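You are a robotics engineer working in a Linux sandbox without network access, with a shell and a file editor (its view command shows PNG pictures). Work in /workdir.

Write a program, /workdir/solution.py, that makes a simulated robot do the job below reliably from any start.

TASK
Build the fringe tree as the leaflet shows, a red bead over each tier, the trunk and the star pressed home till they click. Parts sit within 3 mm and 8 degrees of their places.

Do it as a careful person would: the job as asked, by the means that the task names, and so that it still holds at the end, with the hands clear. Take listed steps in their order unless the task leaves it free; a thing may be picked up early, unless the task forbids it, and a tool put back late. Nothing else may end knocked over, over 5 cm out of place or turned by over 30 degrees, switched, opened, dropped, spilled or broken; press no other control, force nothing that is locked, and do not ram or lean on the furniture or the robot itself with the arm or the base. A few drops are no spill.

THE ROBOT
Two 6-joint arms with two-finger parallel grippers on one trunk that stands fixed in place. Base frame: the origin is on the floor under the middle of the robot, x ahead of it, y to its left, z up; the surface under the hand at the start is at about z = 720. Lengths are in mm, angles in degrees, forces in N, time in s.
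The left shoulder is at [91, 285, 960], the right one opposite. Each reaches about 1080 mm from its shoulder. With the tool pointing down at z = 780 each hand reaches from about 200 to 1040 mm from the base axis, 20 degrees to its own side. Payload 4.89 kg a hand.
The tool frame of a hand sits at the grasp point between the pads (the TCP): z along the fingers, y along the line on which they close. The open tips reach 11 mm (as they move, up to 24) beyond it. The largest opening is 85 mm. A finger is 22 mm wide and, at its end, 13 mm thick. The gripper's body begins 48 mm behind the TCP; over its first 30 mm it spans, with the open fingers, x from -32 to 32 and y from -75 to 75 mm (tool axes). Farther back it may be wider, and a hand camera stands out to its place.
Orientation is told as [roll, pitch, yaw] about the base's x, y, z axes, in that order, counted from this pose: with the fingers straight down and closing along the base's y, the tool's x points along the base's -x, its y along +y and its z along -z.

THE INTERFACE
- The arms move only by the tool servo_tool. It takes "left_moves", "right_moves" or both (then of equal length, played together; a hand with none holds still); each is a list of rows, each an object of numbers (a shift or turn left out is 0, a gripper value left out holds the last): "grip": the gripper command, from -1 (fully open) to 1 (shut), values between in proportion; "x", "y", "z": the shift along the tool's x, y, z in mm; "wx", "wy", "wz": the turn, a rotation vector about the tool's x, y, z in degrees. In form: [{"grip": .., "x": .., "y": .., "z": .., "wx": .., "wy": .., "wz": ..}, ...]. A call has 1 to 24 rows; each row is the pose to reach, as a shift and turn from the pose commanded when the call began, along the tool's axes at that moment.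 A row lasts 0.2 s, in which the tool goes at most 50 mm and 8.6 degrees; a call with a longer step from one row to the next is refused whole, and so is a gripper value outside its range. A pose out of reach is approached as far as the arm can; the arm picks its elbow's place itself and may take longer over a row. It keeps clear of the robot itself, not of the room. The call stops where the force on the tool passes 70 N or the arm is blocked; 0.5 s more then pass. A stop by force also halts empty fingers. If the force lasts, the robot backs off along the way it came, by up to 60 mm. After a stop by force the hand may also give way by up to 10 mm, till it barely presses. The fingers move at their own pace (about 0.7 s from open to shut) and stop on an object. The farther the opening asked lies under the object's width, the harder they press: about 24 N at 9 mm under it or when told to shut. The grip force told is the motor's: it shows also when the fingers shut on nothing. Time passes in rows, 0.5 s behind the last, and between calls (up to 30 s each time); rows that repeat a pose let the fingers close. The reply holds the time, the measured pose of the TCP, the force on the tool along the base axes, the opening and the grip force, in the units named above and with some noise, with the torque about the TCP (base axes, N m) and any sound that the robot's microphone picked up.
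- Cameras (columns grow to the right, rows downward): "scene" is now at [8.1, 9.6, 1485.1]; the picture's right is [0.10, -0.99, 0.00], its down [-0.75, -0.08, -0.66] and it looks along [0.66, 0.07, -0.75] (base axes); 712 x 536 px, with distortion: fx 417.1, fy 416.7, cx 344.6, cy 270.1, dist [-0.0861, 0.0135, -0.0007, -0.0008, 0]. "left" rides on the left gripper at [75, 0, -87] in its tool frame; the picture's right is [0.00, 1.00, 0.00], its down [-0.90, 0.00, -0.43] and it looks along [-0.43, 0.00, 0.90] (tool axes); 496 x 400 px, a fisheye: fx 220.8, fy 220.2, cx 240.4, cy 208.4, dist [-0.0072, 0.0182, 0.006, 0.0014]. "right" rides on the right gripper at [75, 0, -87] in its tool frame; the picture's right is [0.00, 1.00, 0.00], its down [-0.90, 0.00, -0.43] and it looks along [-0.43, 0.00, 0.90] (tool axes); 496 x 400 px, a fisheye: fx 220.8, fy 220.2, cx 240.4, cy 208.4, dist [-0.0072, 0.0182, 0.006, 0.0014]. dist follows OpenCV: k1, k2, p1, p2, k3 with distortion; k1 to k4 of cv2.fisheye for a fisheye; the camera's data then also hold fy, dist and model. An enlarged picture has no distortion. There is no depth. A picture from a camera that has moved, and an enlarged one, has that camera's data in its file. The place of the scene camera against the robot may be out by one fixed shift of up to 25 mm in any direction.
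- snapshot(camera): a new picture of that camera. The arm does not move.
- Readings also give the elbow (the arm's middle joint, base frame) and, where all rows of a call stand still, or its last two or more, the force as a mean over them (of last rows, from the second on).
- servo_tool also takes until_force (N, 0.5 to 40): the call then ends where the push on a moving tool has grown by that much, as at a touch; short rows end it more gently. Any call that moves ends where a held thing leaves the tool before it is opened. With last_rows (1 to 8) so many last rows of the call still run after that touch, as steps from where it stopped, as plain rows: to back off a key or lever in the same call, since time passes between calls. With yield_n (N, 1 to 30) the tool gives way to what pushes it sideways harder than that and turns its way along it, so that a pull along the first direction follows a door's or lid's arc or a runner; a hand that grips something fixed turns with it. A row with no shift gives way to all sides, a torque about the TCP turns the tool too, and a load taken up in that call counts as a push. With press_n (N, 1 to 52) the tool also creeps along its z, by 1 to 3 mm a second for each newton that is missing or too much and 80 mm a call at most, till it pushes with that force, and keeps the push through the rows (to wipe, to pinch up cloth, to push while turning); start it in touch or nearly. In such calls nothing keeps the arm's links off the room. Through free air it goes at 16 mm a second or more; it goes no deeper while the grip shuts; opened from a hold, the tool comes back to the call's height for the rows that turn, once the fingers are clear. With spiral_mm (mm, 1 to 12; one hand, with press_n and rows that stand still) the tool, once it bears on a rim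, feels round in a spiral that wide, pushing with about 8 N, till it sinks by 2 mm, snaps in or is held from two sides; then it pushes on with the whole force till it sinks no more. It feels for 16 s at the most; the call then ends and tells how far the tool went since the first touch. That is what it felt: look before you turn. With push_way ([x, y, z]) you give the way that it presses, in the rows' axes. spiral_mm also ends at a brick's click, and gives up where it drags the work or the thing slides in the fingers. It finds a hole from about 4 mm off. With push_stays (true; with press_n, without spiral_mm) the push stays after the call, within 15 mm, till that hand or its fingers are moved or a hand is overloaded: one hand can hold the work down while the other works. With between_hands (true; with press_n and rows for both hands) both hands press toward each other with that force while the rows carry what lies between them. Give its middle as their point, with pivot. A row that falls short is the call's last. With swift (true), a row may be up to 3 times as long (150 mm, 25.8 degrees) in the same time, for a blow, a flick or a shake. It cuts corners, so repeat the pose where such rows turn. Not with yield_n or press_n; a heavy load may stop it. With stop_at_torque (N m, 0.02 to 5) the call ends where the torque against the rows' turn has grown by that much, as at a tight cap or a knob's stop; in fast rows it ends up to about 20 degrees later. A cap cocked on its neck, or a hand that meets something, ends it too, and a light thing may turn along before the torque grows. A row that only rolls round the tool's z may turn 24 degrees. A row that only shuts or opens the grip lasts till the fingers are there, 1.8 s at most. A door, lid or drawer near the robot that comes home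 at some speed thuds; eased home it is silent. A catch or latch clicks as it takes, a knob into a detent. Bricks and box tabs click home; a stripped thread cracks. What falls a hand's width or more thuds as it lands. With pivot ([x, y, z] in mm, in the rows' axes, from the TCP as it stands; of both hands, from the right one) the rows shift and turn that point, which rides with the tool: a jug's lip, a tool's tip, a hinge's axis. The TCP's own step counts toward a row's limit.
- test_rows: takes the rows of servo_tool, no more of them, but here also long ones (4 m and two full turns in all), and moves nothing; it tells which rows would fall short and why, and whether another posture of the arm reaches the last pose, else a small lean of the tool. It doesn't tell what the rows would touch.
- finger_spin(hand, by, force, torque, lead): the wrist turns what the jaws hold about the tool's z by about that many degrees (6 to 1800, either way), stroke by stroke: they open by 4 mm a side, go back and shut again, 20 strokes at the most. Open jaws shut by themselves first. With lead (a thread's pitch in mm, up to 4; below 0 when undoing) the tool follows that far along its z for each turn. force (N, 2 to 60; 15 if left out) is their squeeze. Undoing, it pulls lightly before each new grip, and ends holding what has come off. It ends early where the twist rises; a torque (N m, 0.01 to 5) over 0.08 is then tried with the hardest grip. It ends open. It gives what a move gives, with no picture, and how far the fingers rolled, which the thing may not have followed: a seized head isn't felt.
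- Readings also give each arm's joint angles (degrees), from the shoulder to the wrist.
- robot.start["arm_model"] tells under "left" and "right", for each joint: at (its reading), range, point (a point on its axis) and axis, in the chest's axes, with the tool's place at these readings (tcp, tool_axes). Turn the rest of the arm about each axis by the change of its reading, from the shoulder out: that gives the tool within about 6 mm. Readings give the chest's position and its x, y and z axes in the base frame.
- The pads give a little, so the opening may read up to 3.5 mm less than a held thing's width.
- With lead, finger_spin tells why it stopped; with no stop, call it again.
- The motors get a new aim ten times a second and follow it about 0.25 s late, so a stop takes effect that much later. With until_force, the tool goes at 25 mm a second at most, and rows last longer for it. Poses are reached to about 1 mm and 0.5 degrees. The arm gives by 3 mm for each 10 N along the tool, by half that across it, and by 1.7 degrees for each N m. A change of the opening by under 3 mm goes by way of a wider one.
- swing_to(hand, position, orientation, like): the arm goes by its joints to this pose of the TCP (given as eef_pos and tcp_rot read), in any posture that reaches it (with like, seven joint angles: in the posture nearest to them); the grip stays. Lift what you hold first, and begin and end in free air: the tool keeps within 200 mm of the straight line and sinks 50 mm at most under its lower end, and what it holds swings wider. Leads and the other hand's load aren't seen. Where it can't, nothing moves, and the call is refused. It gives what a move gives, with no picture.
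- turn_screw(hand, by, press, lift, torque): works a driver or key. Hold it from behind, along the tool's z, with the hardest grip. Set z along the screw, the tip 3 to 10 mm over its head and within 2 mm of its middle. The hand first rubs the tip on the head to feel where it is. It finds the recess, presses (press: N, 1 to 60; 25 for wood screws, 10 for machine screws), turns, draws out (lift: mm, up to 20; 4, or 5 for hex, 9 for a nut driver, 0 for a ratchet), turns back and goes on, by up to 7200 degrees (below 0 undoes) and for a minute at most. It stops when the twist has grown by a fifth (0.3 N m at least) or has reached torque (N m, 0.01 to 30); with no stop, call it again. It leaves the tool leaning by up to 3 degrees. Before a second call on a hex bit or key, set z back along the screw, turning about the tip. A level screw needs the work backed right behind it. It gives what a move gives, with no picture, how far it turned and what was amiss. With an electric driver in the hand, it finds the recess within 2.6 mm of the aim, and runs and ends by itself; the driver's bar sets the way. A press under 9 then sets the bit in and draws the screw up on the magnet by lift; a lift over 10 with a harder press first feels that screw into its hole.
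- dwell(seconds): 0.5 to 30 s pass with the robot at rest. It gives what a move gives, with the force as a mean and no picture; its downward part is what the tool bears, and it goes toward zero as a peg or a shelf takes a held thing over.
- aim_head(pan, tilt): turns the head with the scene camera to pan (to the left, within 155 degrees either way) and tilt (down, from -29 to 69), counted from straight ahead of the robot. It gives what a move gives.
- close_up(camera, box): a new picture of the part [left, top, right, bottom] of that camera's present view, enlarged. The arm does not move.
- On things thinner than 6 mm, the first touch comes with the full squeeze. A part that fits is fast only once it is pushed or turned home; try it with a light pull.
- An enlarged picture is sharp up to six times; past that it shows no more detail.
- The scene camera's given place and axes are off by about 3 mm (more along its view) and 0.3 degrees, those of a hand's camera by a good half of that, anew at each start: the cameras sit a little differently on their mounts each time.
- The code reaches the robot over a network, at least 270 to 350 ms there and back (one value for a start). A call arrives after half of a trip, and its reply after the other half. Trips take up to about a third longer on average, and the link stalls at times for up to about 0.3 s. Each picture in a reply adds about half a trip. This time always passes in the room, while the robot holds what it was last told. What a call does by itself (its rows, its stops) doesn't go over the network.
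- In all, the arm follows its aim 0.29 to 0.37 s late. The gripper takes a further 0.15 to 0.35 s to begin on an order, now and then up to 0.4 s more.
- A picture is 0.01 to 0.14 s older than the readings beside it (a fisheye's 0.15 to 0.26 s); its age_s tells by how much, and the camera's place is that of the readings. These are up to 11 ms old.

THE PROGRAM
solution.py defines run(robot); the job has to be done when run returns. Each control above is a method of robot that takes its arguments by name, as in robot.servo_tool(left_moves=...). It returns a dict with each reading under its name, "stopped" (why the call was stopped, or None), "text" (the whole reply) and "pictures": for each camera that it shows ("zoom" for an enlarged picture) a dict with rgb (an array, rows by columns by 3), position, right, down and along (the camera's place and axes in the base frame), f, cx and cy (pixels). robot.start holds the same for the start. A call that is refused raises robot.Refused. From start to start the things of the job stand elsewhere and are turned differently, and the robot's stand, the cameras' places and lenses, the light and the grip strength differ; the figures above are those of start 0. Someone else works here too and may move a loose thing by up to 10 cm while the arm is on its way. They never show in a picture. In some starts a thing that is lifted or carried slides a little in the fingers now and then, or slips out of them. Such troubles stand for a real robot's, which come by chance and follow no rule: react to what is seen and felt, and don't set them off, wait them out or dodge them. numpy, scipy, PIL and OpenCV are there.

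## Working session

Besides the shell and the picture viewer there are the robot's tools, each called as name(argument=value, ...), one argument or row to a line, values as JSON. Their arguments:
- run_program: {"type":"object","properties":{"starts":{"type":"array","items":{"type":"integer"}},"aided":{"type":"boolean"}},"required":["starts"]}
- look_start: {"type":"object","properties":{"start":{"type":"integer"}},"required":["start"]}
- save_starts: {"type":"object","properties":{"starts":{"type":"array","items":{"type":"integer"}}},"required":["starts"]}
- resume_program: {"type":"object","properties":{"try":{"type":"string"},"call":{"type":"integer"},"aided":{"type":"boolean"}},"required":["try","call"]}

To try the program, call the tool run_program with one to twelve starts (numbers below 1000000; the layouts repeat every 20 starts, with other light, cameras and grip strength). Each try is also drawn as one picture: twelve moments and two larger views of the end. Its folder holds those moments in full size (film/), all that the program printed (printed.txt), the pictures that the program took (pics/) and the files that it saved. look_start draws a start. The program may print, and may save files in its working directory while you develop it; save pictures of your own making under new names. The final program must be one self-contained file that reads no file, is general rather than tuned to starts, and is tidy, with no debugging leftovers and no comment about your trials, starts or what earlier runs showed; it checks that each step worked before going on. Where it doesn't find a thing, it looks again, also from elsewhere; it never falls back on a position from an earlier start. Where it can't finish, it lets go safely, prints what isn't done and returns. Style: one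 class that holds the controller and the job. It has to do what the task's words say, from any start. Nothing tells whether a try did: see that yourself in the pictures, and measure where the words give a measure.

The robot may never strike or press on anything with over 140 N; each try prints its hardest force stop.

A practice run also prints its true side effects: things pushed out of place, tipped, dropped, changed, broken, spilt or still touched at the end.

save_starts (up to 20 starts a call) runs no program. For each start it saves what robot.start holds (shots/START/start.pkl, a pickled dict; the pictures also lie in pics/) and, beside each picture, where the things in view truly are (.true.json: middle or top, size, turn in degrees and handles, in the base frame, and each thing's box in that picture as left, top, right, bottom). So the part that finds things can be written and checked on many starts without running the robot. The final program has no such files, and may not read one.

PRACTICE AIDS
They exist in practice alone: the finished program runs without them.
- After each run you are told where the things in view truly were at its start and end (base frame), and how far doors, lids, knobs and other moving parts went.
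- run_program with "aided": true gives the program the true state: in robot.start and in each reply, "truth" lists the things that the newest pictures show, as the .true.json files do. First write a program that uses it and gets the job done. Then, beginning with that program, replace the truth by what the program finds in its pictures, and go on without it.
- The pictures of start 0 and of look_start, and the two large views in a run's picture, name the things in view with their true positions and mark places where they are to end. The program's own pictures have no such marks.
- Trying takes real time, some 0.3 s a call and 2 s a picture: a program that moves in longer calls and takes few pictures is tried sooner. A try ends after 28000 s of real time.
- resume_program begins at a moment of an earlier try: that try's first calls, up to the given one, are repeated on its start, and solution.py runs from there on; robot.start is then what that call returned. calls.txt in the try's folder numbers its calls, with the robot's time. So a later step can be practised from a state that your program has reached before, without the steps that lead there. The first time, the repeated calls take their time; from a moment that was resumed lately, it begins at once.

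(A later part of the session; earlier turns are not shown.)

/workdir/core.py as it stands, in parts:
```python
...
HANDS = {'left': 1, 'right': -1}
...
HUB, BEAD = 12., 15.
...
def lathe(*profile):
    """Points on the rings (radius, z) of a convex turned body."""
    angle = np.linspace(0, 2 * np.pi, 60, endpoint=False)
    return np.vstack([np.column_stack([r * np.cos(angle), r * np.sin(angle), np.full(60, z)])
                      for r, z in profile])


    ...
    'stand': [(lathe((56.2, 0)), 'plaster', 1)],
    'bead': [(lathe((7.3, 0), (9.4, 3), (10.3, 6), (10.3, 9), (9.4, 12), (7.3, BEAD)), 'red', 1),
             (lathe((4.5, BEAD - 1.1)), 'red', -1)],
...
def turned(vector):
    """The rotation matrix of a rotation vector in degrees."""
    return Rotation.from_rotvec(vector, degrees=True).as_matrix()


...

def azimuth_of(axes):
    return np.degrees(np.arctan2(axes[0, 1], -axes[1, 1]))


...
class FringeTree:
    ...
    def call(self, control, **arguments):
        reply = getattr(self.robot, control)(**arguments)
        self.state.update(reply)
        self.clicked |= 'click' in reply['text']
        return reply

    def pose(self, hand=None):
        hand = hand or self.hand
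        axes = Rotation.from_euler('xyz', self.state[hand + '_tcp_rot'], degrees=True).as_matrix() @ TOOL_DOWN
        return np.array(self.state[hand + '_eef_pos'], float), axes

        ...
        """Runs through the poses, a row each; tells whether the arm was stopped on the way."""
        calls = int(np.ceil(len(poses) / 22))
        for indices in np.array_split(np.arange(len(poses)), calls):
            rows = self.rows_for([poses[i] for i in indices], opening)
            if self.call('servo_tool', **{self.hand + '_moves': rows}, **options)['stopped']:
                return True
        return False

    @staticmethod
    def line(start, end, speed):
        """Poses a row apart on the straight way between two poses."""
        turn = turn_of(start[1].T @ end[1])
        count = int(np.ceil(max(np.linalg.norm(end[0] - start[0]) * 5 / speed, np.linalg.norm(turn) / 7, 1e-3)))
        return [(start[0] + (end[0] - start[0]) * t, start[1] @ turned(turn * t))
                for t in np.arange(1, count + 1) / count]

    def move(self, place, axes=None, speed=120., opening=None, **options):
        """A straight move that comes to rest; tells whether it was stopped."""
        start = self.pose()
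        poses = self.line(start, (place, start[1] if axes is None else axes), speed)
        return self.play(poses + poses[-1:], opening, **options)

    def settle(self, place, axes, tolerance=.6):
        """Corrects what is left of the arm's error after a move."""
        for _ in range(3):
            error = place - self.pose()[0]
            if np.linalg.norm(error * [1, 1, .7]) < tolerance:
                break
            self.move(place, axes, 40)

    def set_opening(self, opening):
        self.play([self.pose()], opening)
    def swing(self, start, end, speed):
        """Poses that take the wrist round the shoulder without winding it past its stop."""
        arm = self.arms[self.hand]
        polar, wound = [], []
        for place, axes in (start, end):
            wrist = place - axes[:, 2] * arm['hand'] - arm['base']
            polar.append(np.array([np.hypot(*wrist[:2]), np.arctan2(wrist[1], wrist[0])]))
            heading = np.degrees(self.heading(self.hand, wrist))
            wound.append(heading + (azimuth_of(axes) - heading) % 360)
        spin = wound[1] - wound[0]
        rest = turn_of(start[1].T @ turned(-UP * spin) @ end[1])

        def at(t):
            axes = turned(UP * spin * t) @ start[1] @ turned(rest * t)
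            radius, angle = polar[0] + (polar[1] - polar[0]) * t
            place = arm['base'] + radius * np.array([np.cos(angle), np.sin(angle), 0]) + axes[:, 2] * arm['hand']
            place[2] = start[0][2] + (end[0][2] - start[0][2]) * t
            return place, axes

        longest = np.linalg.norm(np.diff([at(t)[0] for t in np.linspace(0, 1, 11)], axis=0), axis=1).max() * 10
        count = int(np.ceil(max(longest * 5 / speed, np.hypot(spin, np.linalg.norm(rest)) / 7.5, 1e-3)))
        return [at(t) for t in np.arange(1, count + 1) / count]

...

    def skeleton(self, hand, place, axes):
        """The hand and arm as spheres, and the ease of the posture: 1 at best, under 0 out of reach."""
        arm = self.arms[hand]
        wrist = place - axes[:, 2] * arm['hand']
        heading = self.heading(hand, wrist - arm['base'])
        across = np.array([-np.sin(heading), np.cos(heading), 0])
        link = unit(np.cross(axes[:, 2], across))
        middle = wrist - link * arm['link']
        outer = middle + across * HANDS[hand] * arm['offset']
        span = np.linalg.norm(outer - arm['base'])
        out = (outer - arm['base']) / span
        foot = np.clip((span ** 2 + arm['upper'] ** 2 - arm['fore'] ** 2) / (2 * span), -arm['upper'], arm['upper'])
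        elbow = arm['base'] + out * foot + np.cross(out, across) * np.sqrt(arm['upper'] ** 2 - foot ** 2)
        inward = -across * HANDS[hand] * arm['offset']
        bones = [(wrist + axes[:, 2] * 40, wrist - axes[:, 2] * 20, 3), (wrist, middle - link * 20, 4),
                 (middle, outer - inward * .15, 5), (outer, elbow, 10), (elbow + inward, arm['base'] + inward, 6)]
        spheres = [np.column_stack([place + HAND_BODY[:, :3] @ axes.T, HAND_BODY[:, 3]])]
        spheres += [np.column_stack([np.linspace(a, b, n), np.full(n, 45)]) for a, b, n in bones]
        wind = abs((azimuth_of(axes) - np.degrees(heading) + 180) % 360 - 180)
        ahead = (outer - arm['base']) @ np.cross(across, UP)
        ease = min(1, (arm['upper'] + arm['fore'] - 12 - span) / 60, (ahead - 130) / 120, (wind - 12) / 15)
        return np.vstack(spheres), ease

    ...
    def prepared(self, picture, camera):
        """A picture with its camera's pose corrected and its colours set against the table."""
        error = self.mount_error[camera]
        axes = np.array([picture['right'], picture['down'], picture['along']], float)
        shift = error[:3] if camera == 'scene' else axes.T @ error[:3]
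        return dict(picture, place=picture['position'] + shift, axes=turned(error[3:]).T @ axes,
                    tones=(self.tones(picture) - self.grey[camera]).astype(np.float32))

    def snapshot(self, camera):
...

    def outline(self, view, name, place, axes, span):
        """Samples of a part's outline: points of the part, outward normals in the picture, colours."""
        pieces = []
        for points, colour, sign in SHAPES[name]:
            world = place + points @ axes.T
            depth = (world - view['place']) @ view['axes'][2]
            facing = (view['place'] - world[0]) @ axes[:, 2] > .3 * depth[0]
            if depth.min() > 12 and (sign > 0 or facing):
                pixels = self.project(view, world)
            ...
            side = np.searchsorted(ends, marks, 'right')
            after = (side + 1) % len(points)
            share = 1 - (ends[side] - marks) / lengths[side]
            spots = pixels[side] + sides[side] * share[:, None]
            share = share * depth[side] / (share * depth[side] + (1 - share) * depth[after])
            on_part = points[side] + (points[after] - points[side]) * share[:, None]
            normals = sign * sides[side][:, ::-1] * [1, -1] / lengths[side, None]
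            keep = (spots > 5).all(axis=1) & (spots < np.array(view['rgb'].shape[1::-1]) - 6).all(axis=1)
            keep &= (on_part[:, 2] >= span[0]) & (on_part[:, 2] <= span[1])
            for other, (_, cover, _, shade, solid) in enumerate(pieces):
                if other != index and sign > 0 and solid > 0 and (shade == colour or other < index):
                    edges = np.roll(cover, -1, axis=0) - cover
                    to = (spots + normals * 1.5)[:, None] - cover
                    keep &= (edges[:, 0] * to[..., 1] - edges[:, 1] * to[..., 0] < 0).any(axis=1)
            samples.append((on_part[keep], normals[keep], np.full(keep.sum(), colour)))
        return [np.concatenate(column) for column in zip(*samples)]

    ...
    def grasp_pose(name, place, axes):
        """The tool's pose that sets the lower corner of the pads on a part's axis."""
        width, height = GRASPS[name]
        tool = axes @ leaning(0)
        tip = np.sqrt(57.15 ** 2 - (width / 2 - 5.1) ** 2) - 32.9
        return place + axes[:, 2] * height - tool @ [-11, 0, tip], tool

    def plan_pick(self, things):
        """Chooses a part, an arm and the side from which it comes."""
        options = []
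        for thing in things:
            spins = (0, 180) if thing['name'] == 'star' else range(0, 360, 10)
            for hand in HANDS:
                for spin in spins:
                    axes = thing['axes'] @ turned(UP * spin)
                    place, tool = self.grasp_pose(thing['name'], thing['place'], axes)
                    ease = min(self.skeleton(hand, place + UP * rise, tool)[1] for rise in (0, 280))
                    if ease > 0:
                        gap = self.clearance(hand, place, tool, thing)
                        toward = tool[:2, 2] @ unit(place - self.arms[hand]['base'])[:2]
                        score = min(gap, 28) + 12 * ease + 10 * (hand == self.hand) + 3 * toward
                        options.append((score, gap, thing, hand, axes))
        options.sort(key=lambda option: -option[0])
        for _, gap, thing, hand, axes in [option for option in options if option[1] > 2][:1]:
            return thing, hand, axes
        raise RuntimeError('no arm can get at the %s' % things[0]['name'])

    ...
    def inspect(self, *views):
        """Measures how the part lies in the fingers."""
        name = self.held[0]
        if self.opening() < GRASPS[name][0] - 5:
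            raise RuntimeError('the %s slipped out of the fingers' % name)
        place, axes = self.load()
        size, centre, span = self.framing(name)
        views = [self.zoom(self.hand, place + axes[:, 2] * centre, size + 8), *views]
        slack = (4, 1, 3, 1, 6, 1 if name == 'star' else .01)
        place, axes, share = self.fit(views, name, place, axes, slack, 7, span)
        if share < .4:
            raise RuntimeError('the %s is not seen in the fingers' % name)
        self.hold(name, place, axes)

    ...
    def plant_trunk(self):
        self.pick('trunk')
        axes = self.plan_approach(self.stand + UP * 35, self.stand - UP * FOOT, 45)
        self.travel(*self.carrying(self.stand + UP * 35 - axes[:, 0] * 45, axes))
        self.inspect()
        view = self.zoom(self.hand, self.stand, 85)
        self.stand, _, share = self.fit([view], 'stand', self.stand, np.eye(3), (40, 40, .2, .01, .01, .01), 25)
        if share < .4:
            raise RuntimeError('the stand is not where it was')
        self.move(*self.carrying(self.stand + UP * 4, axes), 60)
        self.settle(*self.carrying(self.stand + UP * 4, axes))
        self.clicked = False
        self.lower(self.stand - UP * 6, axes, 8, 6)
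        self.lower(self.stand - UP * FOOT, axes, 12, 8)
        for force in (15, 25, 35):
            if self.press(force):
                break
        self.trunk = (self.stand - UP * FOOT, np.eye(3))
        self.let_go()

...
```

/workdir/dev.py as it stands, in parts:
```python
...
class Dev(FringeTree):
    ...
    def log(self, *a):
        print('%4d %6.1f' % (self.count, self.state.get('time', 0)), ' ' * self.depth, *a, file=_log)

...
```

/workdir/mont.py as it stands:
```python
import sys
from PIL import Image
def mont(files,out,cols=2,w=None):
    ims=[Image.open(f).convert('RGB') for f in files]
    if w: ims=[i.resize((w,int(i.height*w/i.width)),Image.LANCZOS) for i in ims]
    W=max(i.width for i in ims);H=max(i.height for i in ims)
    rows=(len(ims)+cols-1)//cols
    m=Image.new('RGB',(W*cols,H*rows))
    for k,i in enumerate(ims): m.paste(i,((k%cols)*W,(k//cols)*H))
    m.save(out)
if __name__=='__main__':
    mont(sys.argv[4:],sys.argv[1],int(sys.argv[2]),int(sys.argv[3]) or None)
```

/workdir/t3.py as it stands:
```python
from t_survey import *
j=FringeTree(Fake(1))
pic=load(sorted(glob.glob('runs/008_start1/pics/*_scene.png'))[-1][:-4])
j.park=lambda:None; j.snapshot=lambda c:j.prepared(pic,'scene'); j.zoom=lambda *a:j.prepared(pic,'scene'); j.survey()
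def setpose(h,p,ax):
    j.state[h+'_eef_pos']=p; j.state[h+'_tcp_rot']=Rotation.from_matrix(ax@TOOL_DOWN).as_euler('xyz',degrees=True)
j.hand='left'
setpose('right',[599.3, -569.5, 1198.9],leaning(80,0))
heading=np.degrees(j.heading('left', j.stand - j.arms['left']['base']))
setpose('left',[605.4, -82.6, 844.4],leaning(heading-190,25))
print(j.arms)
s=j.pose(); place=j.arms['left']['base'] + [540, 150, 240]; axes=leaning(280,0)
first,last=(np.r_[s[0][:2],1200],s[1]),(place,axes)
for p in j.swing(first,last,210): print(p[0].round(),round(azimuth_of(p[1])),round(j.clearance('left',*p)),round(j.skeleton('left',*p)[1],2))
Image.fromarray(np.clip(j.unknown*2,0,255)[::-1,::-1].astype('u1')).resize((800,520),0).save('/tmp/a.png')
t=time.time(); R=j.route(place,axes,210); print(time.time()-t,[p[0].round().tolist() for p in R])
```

```bash
cd /workdir && cat > lg.sh <<'EOF'
#!/bin/bash
# lg.sh dir from to
sed -E 's/(left|right) joints allow a turn about the tool.s z of: \[[^]]*\]\|?//g' $1/log.txt | grep -v '^ *File\|\^\^\|~~~' | awk -v a=${2:-0} -v b=${3:-99999} '($1+0>=a && $1+0<=b)' | cut -c1-${W:-300}
EOF
chmod +x lg.sh; ./lg.sh runs/009_start0 24; echo; ./lg.sh runs/009_start1 24
```

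```text
  24   60.0      servo r 12  [705.3, -224.5, 1038.1] F [-0.4, -0.3, -0.3] w 85.3 0.1 
  25   63.4      servo r 12  [600.0, -566.0, 1199.0] F [0.3, 1.4, 0.3] w 85.3 0.1 
  26   63.4   FIT 11 stand [535.8, 146.5, 755.3] moved [-8.2, -5.0, -11.5] turn [0.0, -0.0, -0.0] tilt 0.0 share 1.00 ERR [-7.2, -4.5, -10.7] ttilt 0
  26   63.4  mount {'scene': [8.19, 4.97, 11.47, 0.0, 0.0, 0.0], 'right': [-0.7, -1.18, -0.37, -0.07, -0.02, -0.04], 'left': [-0.69, -1.54, -5.33, -0.11, 0.03, 0.1]} stand [543.94, 151.45, 766.75] res [0.0, -1.5, 1.4, 0.2, 0.6, -0.2, -0.1, -0.3, -0.4, 0.0, 0.2, -0.8]
  26   63.4  survey
  26   63.4   park
  28   63.4   FIT 12 trunk [322.4, -524.3, 726.8] moved [0.0, 0.0, 0.0] turn [0.0, 0.0, 0.0] tilt 0.0 share 0.00 ERR [-503.6, -338.3, 0.8] ttilt 0
  29   63.4   FIT 13 trunk [828.3, -187.6, 726.8] moved [-3.6, -0.2, -0.0] turn [0.2, -0.0, 0.0] tilt 0.2 share 0.96 ERR [2.3, -1.6, 0.8] ttilt 0
  29   63.4  things [('smallest tier', [401.0, -138.0, 742.0]), ('medium tier', [454.0, -22.0, 749.0]), ('small tier', [639.0, 423.0, 745.0]), ('largest tier', [717.0, 34.0, 757.0]), ('large tier', [728.0, 224.0, 753.0]), ('bead', [437.0, 299.0, 721.0]), ('bead', [514.0, 354.0, 721.0]), ('bead', [52
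  29   63.4  plant_trunk
  29   63.4   pick trunk
  29   63.4    plan_pick
  29   63.4    -> trunk [828.3, -187.6, 726.8] right az -150
  30   72.3      servo r 16  [760.8, -231.5, 908.0] F [-0.4, 0.1, 1.0] w 25.9 0.1 
  31   72.3    FIT 14 trunk [825.5, -184.8, 726.7] moved [-2.8, 2.9, -0.0] turn [0.2, 0.1, -0.0] tilt 0.2 share 0.97 ERR [-0.5, 1.2, 0.7] ttilt 0
  32   74.9      servo r 5  [783.1, -208.6, 832.8] F [0.0, 0.1, 0.2] w 25.9 0.0 
  33   74.9    FIT 15 trunk [825.8, -184.9, 726.7] moved [0.3, -0.1, -0.0] turn [0.0, 0.2, -0.0] tilt 0.4 share 0.92 ERR [-0.2, 1.1, 0.7] ttilt 0
  34   77.5      servo r 5  [817.2, -189.3, 818.3] F [-1.0, -0.6, -0.5] w 26.1 0.0 
  35   78.9      servo r 2 {'until_force': 4} [816.1, -191.2, 817.6] F [0.7, 0.0, -0.7] w 26.1 0.1 
  36   80.7      servo r 1  [816.1, -191.1, 817.7] F [-0.4, -0.5, -0.1] w 8.2 23.9 
  37   83.1      servo r 7  [816.5, -189.9, 849.1] F [-0.4, 0.0, -0.6] w 8.2 23.9 
  37   83.1   held [-61.9, -0.7, 67.7] tilt 0.6
  38   87.2     servo r 12  [667.4, -2.9, 919.2] F [-0.1, -0.4, -0.7] w 8.2 23.7 
  39   90.4     servo r 11  [516.7, 103.4, 889.8] F [1.0, -0.1, 0.3] w 8.2 23.6 
  39   90.4   inspect
  40   90.4    FIT 16 trunk [522.5, 113.4, 799.0] moved [0.3, -0.5, 0.2] turn [-0.0, -0.2, 0.0] tilt 0.2 share 0.48 ERR [0.5, 0.4, 1.0] ttilt 0
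  40   90.4   held [-61.9, -0.1, 67.4] tilt 0.2
  41   90.4   FIT 17 stand [543.6, 151.3, 766.7] moved [-1.8, -1.3, -0.1] turn [-0.0, 0.0, -0.0] tilt 0.0 share 0.63 ERR [0.6, 0.3, 0.7] ttilt 0
  42   93.8     servo r 6  [537.8, 142.8, 861.1] F [-0.2, 0.2, 1.3] w 8.2 23.8 
  43   95.1     servo r 2  [537.0, 140.9, 862.2] F [0.4, 0.3, -0.4] w 8.2 23.6 
  44   96.5     servo r 2  [538.7, 140.8, 862.0] F [0.6, -0.3, 0.0] w 8.2 23.5 
  45   97.9     servo r 2  [537.3, 142.8, 862.1] F [0.0, 0.2, -0.8] w 8.2 23.6 
  45   97.9   lower 8 6
  46  100.5      servo r 8 {'until_force': 6} [537.5, 141.6, 851.5] F [0.6, 0.3, -0.3] w 8.2 24.0 
  46  100.5   -> -0.04 load [543.6, 151.0, 760.6]
  46  100.5   lower 12 8
  47  103.3      servo r 9 {'until_force': 8} [537.7, 141.4, 833.8] F [0.5, 0.4, 1.2] w 8.2 23.9 heard: snap
  47  103.3   -> 0.32 load [543.8, 151.3, 743.0]
  47  103.3   press 15
  48  106.3      servo r 10 {'press_n': 15} [537.7, 141.2, 833.6] F [-1.1, -0.4, 13.9] w 8.2 23.6 
  48  106.3   -> False load [544.4, 151.9, 742.9]
  48  106.3   press 25
  49  109.3      servo r 10 {'press_n': 25} [537.6, 141.4, 829.4] F [-1.3, 0.1, 25.0] w 8.2 23.7 
  49  109.3   -> False load [544.8, 152.8, 738.8]
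  49  109.3   press 35
  50  112.3      servo r 10 {'press_n': 35} [537.5, 141.2, 829.2] F [-2.2, -0.9, 35.6] w 8.2 23.9 
  50  112.3   -> False load [545.0, 153.5, 738.8]
  50  112.3   let_go
  51  114.7      servo r 1  [537.6, 141.1, 829.2] F [0.3, -0.8, -0.1] w 23.7 0.1 
  52  116.7      servo r 5  [509.2, 94.9, 858.3] F [-0.2, 0.0, -1.0] w 23.7 0.1 
  52  116.7  thread largest tier
  52  116.7   pick largest tier
  52  116.7    plan_pick
  52  116.7    -> largest tier [716.8, 34.1, 756.8] right az -130
  53  120.0      servo r 8  [695.0, 4.4, 893.2] F [-0.1, -0.2, 0.2] w 42.7 0.0 
  54  120.0    FIT 18 largest tier [712.8, 34.0, 756.7] moved [-4.0, -0.0, -0.0] turn [0.0, 0.0, -0.0] tilt 0.1 share 0.63 ERR [-0.2, 0.0, 0.7] ttilt 0
  55  122.7      servo r 5  [705.8, 27.4, 806.7] F [-0.5, 0.2, -0.9] w 42.7 0.0 
  56  122.7    FIT 19 largest tier [713.0, 33.9, 756.8] moved [0.3, -0.2, 0.1] turn [0.0, 0.0, -0.0] tilt 0.1 share 0.56 ERR [0.0, -0.1, 0.8] ttilt 0
  57  125.1      servo r 4  [705.9, 24.8, 786.1] F [0.0, 0.3, 0.8] w 42.7 0.1 
  58  126.7      servo r 3 {'until_force': 4} [706.1, 25.8, 782.9] F [-0.5, 0.3, -0.7] w 42.7 0.0 
  59  128.4      servo r 1  [706.1, 25.7, 783.1] F [-0.2, -0.4, 0.0] w 25.9 24.0 
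  59  128.4   held [-13.4, 0.2, 25.1] tilt 0.1
  60  134.3     servo r 22  [481.3, 49.2, 1035.4] F [-1.0, 0.3, -0.3] w 25.9 24.1 
  60  134.3   inspect
  61  134.3    FIT 20 largest tier [486.8, 58.2, 1010.4] moved [-0.1, -0.3, 1.2] turn [-0.1, 2.0, 0.0] tilt 1.9 share 0.51 ERR [-0.2, 0.2, 1.4] ttilt 0
  61  134.3   held [-12.6, 0.3, 24.1] tilt 1.9
  61  134.3   find_tip 10
  62  134.3    FIT 21 trunk [543.5, 151.5, 742.6] moved [-0.1, 0.3, -0.1] turn [0.1, 0.1, -0.0] tilt 0.1 share 0.82 ERR [0.5, 0.5, 0.6] ttilt 0
  63  138.9     servo r 12  [537.9, 141.0, 983.4] F [0.0, 0.2, 0.5] w 25.9 24.0 
  63  138.9   lower 12 4
  64  141.1      servo r 6 {'until_force': 4} [539.1, 140.8, 970.9] F [0.7, -0.3, 0.1] w 25.9 23.8 
  64  141.1   -> -0.84 load [544.8, 150.7, 946.2]
  64  141.1   lower 8 6
  65  143.5      servo r 7 {'until_force': 6} [538.3, 141.7, 963.8] F [-2.6, -2.3, 0.3] w 25.9 23.7 
  65  143.5   -> 1.1 load [544.1, 151.6, 939.2]
  65  143.5   lower 25 8
  66  147.3      servo r 14 {'until_force': 8} [538.0, 140.9, 894.3] F [-0.2, -0.1, 0.0] w 25.9 24.0 
  67  150.9      servo r 13 {'until_force': 8} [537.8, 142.1, 835.3] F [1.4, -2.2, 0.6] w 25.9 24.0 
  67  150.9   -> -0.02 load [543.6, 151.7, 810.6]
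  67  150.9   lower 6 4
  68  152.8      servo r 7 {'until_force': 4} [537.6, 141.9, 833.1] F [-0.2, -0.2, 0.9] w 25.9 23.9 stopped in row 6 (right hand): the force on the tool changed by as much as was asked; the commanded pose now lies on the row's line, as far along as the tool got
  68  152.8   -> 4.84 load [543.4, 151.7, 808.4]
  68  152.8   let_go
  69  154.4      servo r 1  [537.6, 142.3, 833.3] F [0.0, -0.3, -1.8] w 41.0 0.0 
  70  156.4      servo r 5  [510.1, 94.6, 874.4] F [-0.2, 0.4, 0.1] w 41.0 0.0 
  70  156.4  thread bead
  70  156.4   pick bead
  70  156.4    plan_pick
  70  156.4    -> bead [436.9, 299.0, 720.8] right az -150
  71  163.7      servo r 16  [186.8, 33.4, 869.2] F [-1.0, -1.6, -0.4] w 38.9 0.0 
  72  168.0      servo r 16  [394.5, -48.2, 861.9] F [0.6, 0.4, -0.4] w 38.9 0.1 
  73  172.0      servo r 15  [401.6, 277.4, 851.8] F [0.0, -0.6, 0.4] w 38.9 0.0 
  74  172.0    FIT 22 bead [436.7, 296.9, 720.7] moved [-0.2, -2.1, -0.0] turn [-0.0, 0.0, 0.0] tilt 0.0 share 0.58 ERR [-0.3, -0.1, 0.7] ttilt 0
  75  174.6      servo r 5  [428.4, 293.0, 770.6] F [0.6, -0.6, 0.2] w 38.5 0.1 
  76  174.6    FIT 23 bead [437.1, 296.8, 720.6] moved [0.3, -0.2, -0.1] turn [-0.1, 0.0, 0.0] tilt 0.1 share 0.56 ERR [0.1, -0.2, 0.6] ttilt 0
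  77  177.1      servo r 4  [427.2, 291.8, 749.1] F [0.5, -0.8, 0.1] w 38.5 0.0 
  78  178.7      servo r 3 {'until_force': 4} [427.6, 290.8, 744.9] F [-0.3, -0.3, 0.5] w 38.5 0.0 
  79  180.4      servo r 1  [427.6, 290.8, 744.9] F [0.1, -0.7, 0.2] w 19.1 23.7 
  79  180.4   held [-11.4, -0.5, 24.2] tilt 0.1
  80  184.9     servo r 15  [457.2, 134.2, 995.0] F [0.6, -0.1, 0.5] w 19.1 23.6 
  80  184.9   inspect
  81  184.9    FIT 24 bead [469.0, 137.0, 969.8] moved [0.8, 0.3, -1.0] turn [0.4, 0.1, -0.0] tilt 0.7 share 0.38 ERR [1.0, 1.0, -0.2] ttilt 0
  81  184.9    !! inspect RuntimeError('the bead is not seen in the fingers')
  81  184.9   !! thread RuntimeError('the bead is not seen in the fingers')
  81  184.9  Traceback (most recent call last):
  81  184.9  END 19.629379997

  24   62.5      servo r 21  [601.3, -570.0, 1203.7] F [-0.1, 0.3, -0.8] w 85.1 0.1 
  25   62.5   FIT 11 stand [593.6, -52.3, 755.7] moved [12.4, 11.8, -11.2] turn [-0.0, -0.0, 0.0] tilt 0.0 share 1.00 ERR [11.6, 10.7, -10.3] ttilt 0
  25   62.5  mount {'scene': [-12.43, -11.81, 11.15, 0.0, 0.0, 0.0], 'right': [-0.55, 0.26, -3.03, -0.03, -0.02, -0.1], 'left': [1.18, 0.0, -1.75, -0.13, -0.01, 0.01]} stand [581.17, -64.14, 766.86] res [-0.3, -1.1, 1.1, 0.4, 0.3, -0.1, -0.5, -0.3, -0.5, 0.2, 0.4, -0.4]
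  25   62.5  survey
  25   62.5   park
  27   62.5   FIT 12 trunk [656.0, -311.1, 726.9] moved [-3.2, 0.0, 0.0] turn [0.1, -0.0, 0.0] tilt 0.1 share 0.97 ERR [0.0, -3.1, 0.9] ttilt 0
  27   62.5  things [('medium tier', [335.0, -102.0, 749.0]), ('smallest tier', [474.0, -221.0, 742.0]), ('large tier', [620.0, 141.0, 753.0]), ('small tier', [687.0, 305.0, 745.0]), ('largest tier', [870.0, -71.0, 757.0]), ('bead', [461.0, 137.0, 721.0]), ('bead', [464.0, 70.0, 721.0]), ('bead', [4
  27   62.5  plant_trunk
  27   62.5   pick trunk
  27   62.5    plan_pick
  27   62.5    -> trunk [656.0, -311.1, 726.9] right az 80
  28   70.8      servo r 15  [595.0, -296.7, 1078.8] F [0.2, -0.3, 0.2] w 26.4 0.2 
  29   74.6      servo r 14  [671.4, -231.6, 905.2] F [-0.1, -0.5, 0.1] w 26.4 0.1 
  30   74.6    FIT 13 trunk [655.4, -308.8, 726.8] moved [-0.6, 2.3, -0.1] turn [-0.1, 0.1, -0.0] tilt 0.1 share 0.91 ERR [-0.6, -0.8, 0.8] ttilt 0
  31   77.5      servo r 5  [664.3, -265.8, 833.6] F [0.1, 0.2, -0.1] w 26.4 0.0 
  32   77.5    FIT 14 trunk [655.3, -308.5, 726.8] moved [-0.1, 0.3, -0.0] turn [0.0, 0.2, -0.0] tilt 0.3 share 0.83 ERR [-0.7, -0.5, 0.8] ttilt 0
  33   80.2      servo r 5  [655.1, -295.5, 821.8] F [0.2, 0.6, 0.2] w 26.4 0.0 
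  34   82.0      servo r 4 {'until_force': 4} [657.2, -297.5, 816.5] F [-0.6, 0.5, -0.1] w 26.4 0.1 
  35   83.6      servo r 1  [658.1, -297.7, 816.7] F [-1.1, -0.1, -0.3] w 7.9 39.9 
  36   86.0      servo r 7  [657.1, -298.3, 845.8] F [0.1, 0.2, 0.3] w 7.9 39.8 
  36   86.0   held [-61.8, 0.9, 66.3] tilt 0.8
  37   91.1     servo r 18  [582.8, -5.1, 893.8] F [0.7, 0.9, -0.6] w 7.9 39.8 
  37   91.1   inspect
  38   91.1    FIT 15 trunk [582.8, -18.9, 805.6] moved [0.7, -2.4, 1.7] turn [0.0, -1.2, 0.0] tilt 1.2 share 0.38 ERR [-0.2, -2.9, 2.6] ttilt 0
  38   91.1    !! inspect RuntimeError('the trunk is not seen in the fingers')
  38   91.1   !! plant_trunk RuntimeError('the trunk is not seen in the fingers')
  38   91.1  Traceback (most recent call last):
  38   91.1  END 11.893798431
```

```bash
cd /workdir && d=runs/009_start0; python mont.py /tmp/a.png 4 0 $d/fit016.jpg runs/009_start1/fit015.jpg $d/fit017.jpg $d/fit018.jpg $d/fit019.jpg $d/fit020.jpg $d/fit021.jpg $d/fit022.jpg $d/fit023.jpg $d/fit024.jpg $d/fit015.jpg $d/fit014.jpg
```

```text
(no output)
```

View /tmp/a.png

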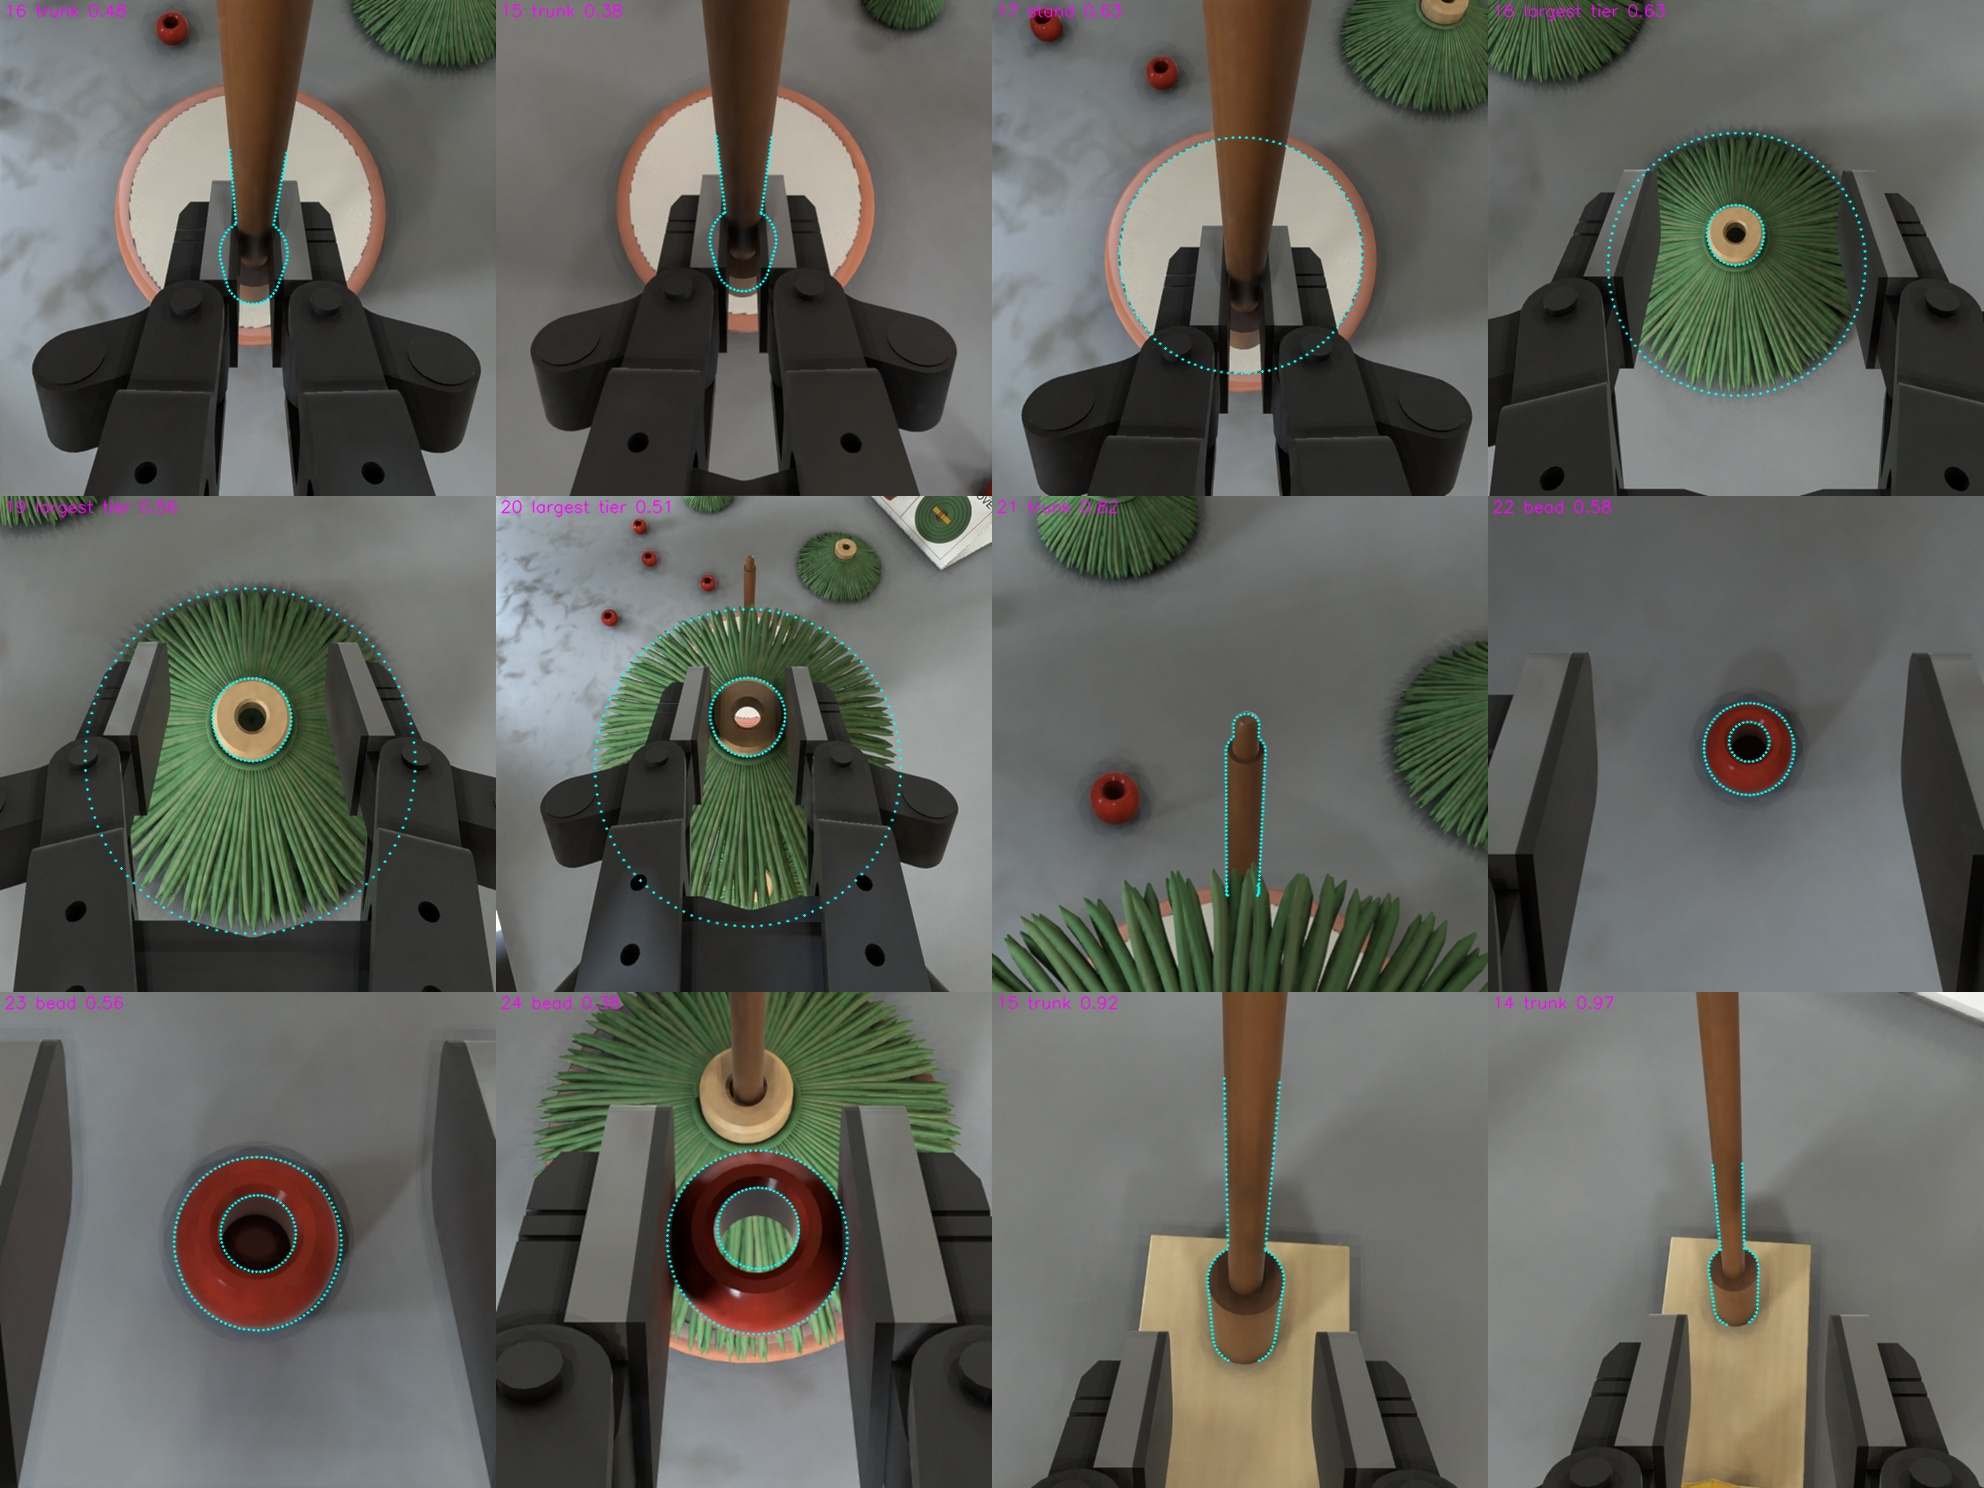

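```bash
cd /workdir && python - <<'EOF'
s=open('core.py').read()
s=s.replace("self.clicked |= 'click' in reply['text']","self.clicked |= 'snap' in reply['text'] or 'click' in reply['text']")
s=s.replace('''        return dict(picture, place=picture['position'] + shift, axes=turned(error[3:]).T @ axes,
                    tones=(self.tones(picture) - self.grey[camera]).astype(np.float32))
''','''        hand = (*self.pose(camera), self.state[camera + '_gripper_width']) if camera in HANDS else None
        return dict(picture, place=picture['position'] + shift, axes=turned(error[3:]).T @ axes, hand=hand,
                    tones=(self.tones(picture) - self.grey[camera]).astype(np.float32))
''')
s=s.replace('''    def outline(self, view''','''    @staticmethod
    def in_sight(view, points):
        """Which points a hand camera sees past its own fingers."""
        seen = np.ones(len(points), bool)
        if view['hand']:
            place, axes, opening = view['hand']
            eye, rays = (view['place'] - place) @ axes, (points - view['place']) @ axes + 1e-9
            side = np.where(eye[1] + rays[:, 1:2] < 0, [1, -1, 1], 1)
            tip, half = fingertip(opening), opening / 2
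            for box in (((-12, half - 1, tip - 39), (12, half + 16, tip + 1)),
                        ((-21, half + 1, -90), (21, 82, tip - 38)), ((-40, -1, -150), (40, 45, -47))):
                depths = (np.array(box)[:, None] - eye * side) / (rays * side)
                seen &= depths.min(axis=0).max(axis=1) > depths.max(axis=0).min(axis=1).clip(max=1)
        return seen

    def outline(self, view''')
s=s.replace('''            keep &= (on_part[:, 2] >= span[0]) & (on_part[:, 2] <= span[1])
''','''            keep &= (on_part[:, 2] >= span[0]) & (on_part[:, 2] <= span[1]) & self.in_sight(view, place + on_part @ axes.T)
''')
s=s.replace('''def azimuth_of(axes)''','''def fingertip(opening):
    """How far the fingers reach beyond the tool's point at an opening."""
    return np.sqrt(57.15 ** 2 - (opening / 2 - 5.1) ** 2) - 32.9


def azimuth_of(axes)''')
s=s.replace('''        tip = np.sqrt(57.15 ** 2 - (width / 2 - 5.1) ** 2) - 32.9
        return place + axes[:, 2] * height - tool @ [-11, 0, tip], tool''','''        return place + axes[:, 2] * height - tool @ [-11, 0, fingertip(width)], tool''')
s=s.replace('''                        score = min(gap, 28) + 12 * ease + 10 * (hand == self.hand) + 3 * toward
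''','''                        score = min(gap, 28) + 15 * ease + 4 * (hand == self.hand) + 3 * toward
                        score -= .04 * abs(self.winding(hand, place, tool) - self.winding(hand, *self.pose(hand)))
''')
s=s.replace('''        polar, wound = [], []
        for place, axes in (start, end):
            wrist = place - axes[:, 2] * arm['hand'] - arm['base']
            polar.append(np.array([np.hypot(*wrist[:2]), np.arctan2(wrist[1], wrist[0])]))
            heading = np.degrees(self.heading(self.hand, wrist))
            wound.append(heading + (azimuth_of(axes) - heading) % 360)
        spin = wound[1] - wound[0]
''','''        wrists = [place - axes[:, 2] * arm['hand'] - arm['base'] for place, axes in (start, end)]
        polar = np.array([(np.hypot(*wrist[:2]), np.arctan2(wrist[1], wrist[0])) for wrist in wrists])
        spin = self.winding(self.hand, *end) - self.winding(self.hand, *start)
''')
s=s.replace('''    def skeleton(self, hand''','''    def winding(self, hand, place, axes):
        """The tool's azimuth, counted within the one full turn that the wrist allows."""
        heading = np.degrees(self.heading(hand, place - axes[:, 2] * self.arms[hand]['hand'] - self.arms[hand]['base']))
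        return heading + (azimuth_of(axes) - heading) % 360

    def skeleton(self, hand''')
s=s.replace("(lathe((7.3, 0), (9.4, 3), (10.3, 6), (10.3, 9), (9.4, 12), (7.3, BEAD)), 'red', 1)","(lathe((7.1, 0), (9.2, 3), (10.05, 6), (10.05, 9), (9.2, 12), (7.1, BEAD)), 'red', 1)")
s=s.replace("if share < .4:\n            raise RuntimeError('the %s is not seen in the fingers'","if share < .3:\n            raise RuntimeError('the %s is not seen in the fingers'")
s=s.replace("for force in (15, 25, 35):\n            if self.press","for force in (12, 25, 35):\n            if self.press")
open('core.py','w').write(s)
EOF
cat core.py dev.py > solution.py; python t3.py | tail -1 | cut -c1-100
```

```text
0.2717258930206299 [[619.0, -54.0, 862.0], [632.0, -25.0, 880.0], [644.0, 4.0, 898.0], [655.0, 35.0,
```

run_program(
  starts=[0,1,2],
  aided=true,
)

```text
start 0: the program ran to its end; ended at 168 s after 78 calls; force stops 0; side effects: tree bead is still touched; picture: runs/010_start0/film.png
truly, at the start (base frame, mm): tree stand middle [543.0, 151.0, 743.0], turned 165.0 degrees; largest fringe tier middle [713.0, 34.0, 744.0], turned 86.0 degrees; spacer bead middle [562.0, 281.0, 727.0], turned -162.0 degrees; large fringe tier middle [723.0, 221.0, 742.0], turned 47.0 degrees; spacer bead middle [437.0, 297.0, 727.0], turned 3.0 degrees; medium fringe tier middle [453.0, -21.0, 740.0], turned -76.0 degrees; spacer bead middle [753.0, 436.0, 727.0], turned -37.0 degrees; small fringe tier middle [635.0, 418.0, 738.0], turned 132.0 degrees; spacer bead middle [524.0, 406.0, 727.0], turned 92.0 degrees; smallest fringe tier middle [401.0, -136.0, 736.0], turned -179.0 degrees; spacer bead middle [513.0, 351.0, 727.0], turned 69.0 degrees; tree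 trunk middle [826.0, -186.0, 832.0], turned -64.0 degrees; wooden star middle [754.0, -221.0, 779.0], turned -64.0 degrees; blue cord arch middle [665.0, 621.0, 770.0], turned 0.0 degrees; green cord arch middle [665.0, 665.0, 784.0], turned 0.0 degrees; orange cord arch middle [665.0, 709.0, 798.0], turned 0.0 degrees
truly, at the end (base frame, mm): tree stand middle [543.0, 151.0, 743.0], turned 165.0 degrees; largest fringe tier middle [543.0, 152.0, 794.0], turned 86.0 degrees; spacer bead middle [562.0, 281.0, 727.0], turned -162.0 degrees; large fringe tier middle [723.0, 221.0, 742.0], turned 47.0 degrees; spacer bead middle [437.0, 297.0, 727.0], turned 3.0 degrees; medium fringe tier middle [453.0, -21.0, 740.0], turned -76.0 degrees; spacer bead middle [753.0, 436.0, 727.0], turned -37.0 degrees; small fringe tier middle [635.0, 418.0, 738.0], turned 132.0 degrees; spacer bead middle [522.0, 408.0, 728.0], turned 63.0 degrees; smallest fringe tier middle [401.0, -136.0, 736.0], turned -179.0 degrees; spacer bead middle [513.0, 351.0, 727.0], turned 69.0 degrees; tree trunk middle [543.0, 151.0, 848.0], turned -35.0 degrees; wooden star middle [754.0, -221.0, 779.0], turned -64.0 degrees; blue cord arch middle [665.0, 621.0, 770.0], turned 0.0 degrees; arch rack middle [665.0, 665.0, 731.0], turned -90.0 degrees; green cord arch middle [665.0, 665.0, 784.0], turned 0.0 degrees
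)
    ~~~~~~~~~^^^^^^
  File "solution.py", line 1059, in method
    out = inner(self, *a, **k)
  File "solution.py", line 813, in pick
    self.things.remove(thing)
    ~~~~~~~~~~~~~~~~~~^^^^^^^
ValueError: The truth value of an array with more than one element is ambiguous. Use a.any() or a.all()

start 1: the program ran to its end; ended at 89 s after 39 calls; force stops 0; side effects: tree trunk is still touched; picture: runs/010_start1/film.png
truly, at the start (base frame, mm): tree stand middle [582.0, -63.0, 743.0], turned -172.0 degrees; largest fringe tier middle [865.0, -71.0, 744.0], turned 62.0 degrees; spacer bead middle [522.0, 124.0, 727.0], turned -34.0 degrees; large fringe tier middle [618.0, 139.0, 742.0], turned -172.0 degrees; spacer bead middle [465.0, 69.0, 727.0], turned -37.0 degrees; medium fringe tier middle [336.0, -102.0, 740.0], turned -14.0 degrees; spacer bead middle [500.0, 301.0, 727.0], turned -133.0 degrees; small fringe tier middle [682.0, 301.0, 738.0], turned -172.0 degrees; spacer bead middle [483.0, 200.0, 727.0], turned -14.0 degrees; smallest fringe tier middle [473.0, -219.0, 736.0], turned 21.0 degrees; spacer bead middle [462.0, 135.0, 727.0], turned 65.0 degrees; tree trunk middle [656.0, -308.0, 832.0], turned -97.0 degrees; wooden star middle [576.0, -298.0, 779.0], turned -97.0 degrees; trunk holder middle [616.0, -303.0, 740.0], turned -97.0 degrees; tree leaflet middle [879.0, 260.0, 853.0], turned -90.0 degrees; blue cord arch middle [615.0, 521.0, 770.0], turned 0.0 degrees
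truly, at the end (base frame, mm): tree stand middle [582.0, -63.0, 743.0], turned -172.0 degrees; largest fringe tier middle [865.0, -71.0, 744.0], turned 62.0 degrees; spacer bead middle [522.0, 124.0, 727.0], turned -34.0 degrees; large fringe tier middle [618.0, 139.0, 742.0], turned -172.0 degrees; spacer bead middle [465.0, 69.0, 727.0], turned -37.0 degrees; medium fringe tier middle [336.0, -102.0, 740.0], turned -14.0 degrees; spacer bead middle [500.0, 301.0, 727.0], turned -133.0 degrees; small fringe tier middle [682.0, 301.0, 738.0], turned -172.0 degrees; spacer bead middle [483.0, 200.0, 727.0], turned -14.0 degrees; smallest fringe tier middle [473.0, -219.0, 736.0], turned 21.0 degrees; spacer bead middle [462.0, 135.0, 727.0], turned 65.0 degrees; tree trunk middle [623.0, -87.0, 909.0], turned -87.0 degrees; wooden star middle [577.0, -298.0, 779.0], turned -98.0 degrees; trunk holder middle [616.0, -304.0, 740.0], turned -98.0 degrees; orange cord arch middle [615.0, 609.0, 798.0], turned 0.0 degrees; green cord arch middle [615.0, 565.0, 784.0], turned 0.0 degrees
, line 902, in plant_trunk
    self.inspect()
    ~~~~~~~~~~~~^^
  File "solution.py", line 1059, in method
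    out = inner(self, *a, **k)
  File "solution.py", line 844, in inspect
    raise RuntimeError('the %s is not seen in the fingers' % name)
RuntimeError: the trunk is not seen in the fingers

start 2: the program ran to its end; ended at 136 s after 60 calls; force stops 0; side effects: tree tier is still touched; picture: runs/010_start2/film.png
truly, at the start (base frame, mm): tree stand middle [533.0, 101.0, 743.0], turned 72.0 degrees; largest fringe tier middle [787.0, -120.0, 744.0], turned -97.0 degrees; spacer bead middle [769.0, -16.0, 727.0], turned -29.0 degrees; large fringe tier middle [719.0, 140.0, 742.0], turned 41.0 degrees; spacer bead middle [743.0, 397.0, 727.0], turned 159.0 degrees; medium fringe tier middle [613.0, -143.0, 740.0], turned 132.0 degrees; spacer bead middle [658.0, -40.0, 727.0], turned -145.0 degrees; small fringe tier middle [668.0, 298.0, 738.0], turned -174.0 degrees; spacer bead middle [471.0, 223.0, 727.0], turned 26.0 degrees; smallest fringe tier middle [425.0, -246.0, 736.0], turned -98.0 degrees; spacer bead middle [553.0, 371.0, 727.0], turned 46.0 degrees; tree trunk middle [666.0, -330.0, 832.0], turned -56.0 degrees; wooden star middle [600.0, -376.0, 779.0], turned -56.0 degrees; trunk holder middle [633.0, -353.0, 740.0], turned -56.0 degrees; tree leaflet middle [929.0, 260.0, 853.0], turned -90.0 degrees; blue cord arch middle [665.0, 521.0, 770.0], turned 0.0 degrees
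truly, at the end (base frame, mm): tree stand middle [533.0, 101.0, 743.0], turned 72.0 degrees; largest fringe tier middle [532.0, 211.0, 996.0], turned -117.0 degrees; spacer bead middle [769.0, -16.0, 727.0], turned -29.0 degrees; large fringe tier middle [719.0, 140.0, 742.0], turned 41.0 degrees; spacer bead middle [743.0, 397.0, 727.0], turned 159.0 degrees; medium fringe tier middle [613.0, -143.0, 740.0], turned 132.0 degrees; spacer bead middle [658.0, -40.0, 727.0], turned -145.0 degrees; small fringe tier middle [668.0, 298.0, 738.0], turned -174.0 degrees; spacer bead middle [471.0, 223.0, 727.0], turned 26.0 degrees; smallest fringe tier middle [425.0, -246.0, 736.0], turned -98.0 degrees; spacer bead middle [553.0, 371.0, 727.0], turned 46.0 degrees; tree trunk middle [588.0, 11.0, 759.0], turned 155.0 degrees; wooden star middle [600.0, -376.0, 779.0], turned -56.0 degrees; blue cord arch middle [665.0, 521.0, 770.0], turned 0.0 degrees; green cord arch middle [665.0, 565.0, 784.0], turned 0.0 degrees
 927, in thread
    self.find_tip(10)
    ~~~~~~~~~~~~~^^^^
  File "solution.py", line 1059, in method
    out = inner(self, *a, **k)
  File "solution.py", line 876, in find_tip
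    raise RuntimeError('the top of the trunk is not where it was')
RuntimeError: the top of the trunk is not where it was
```

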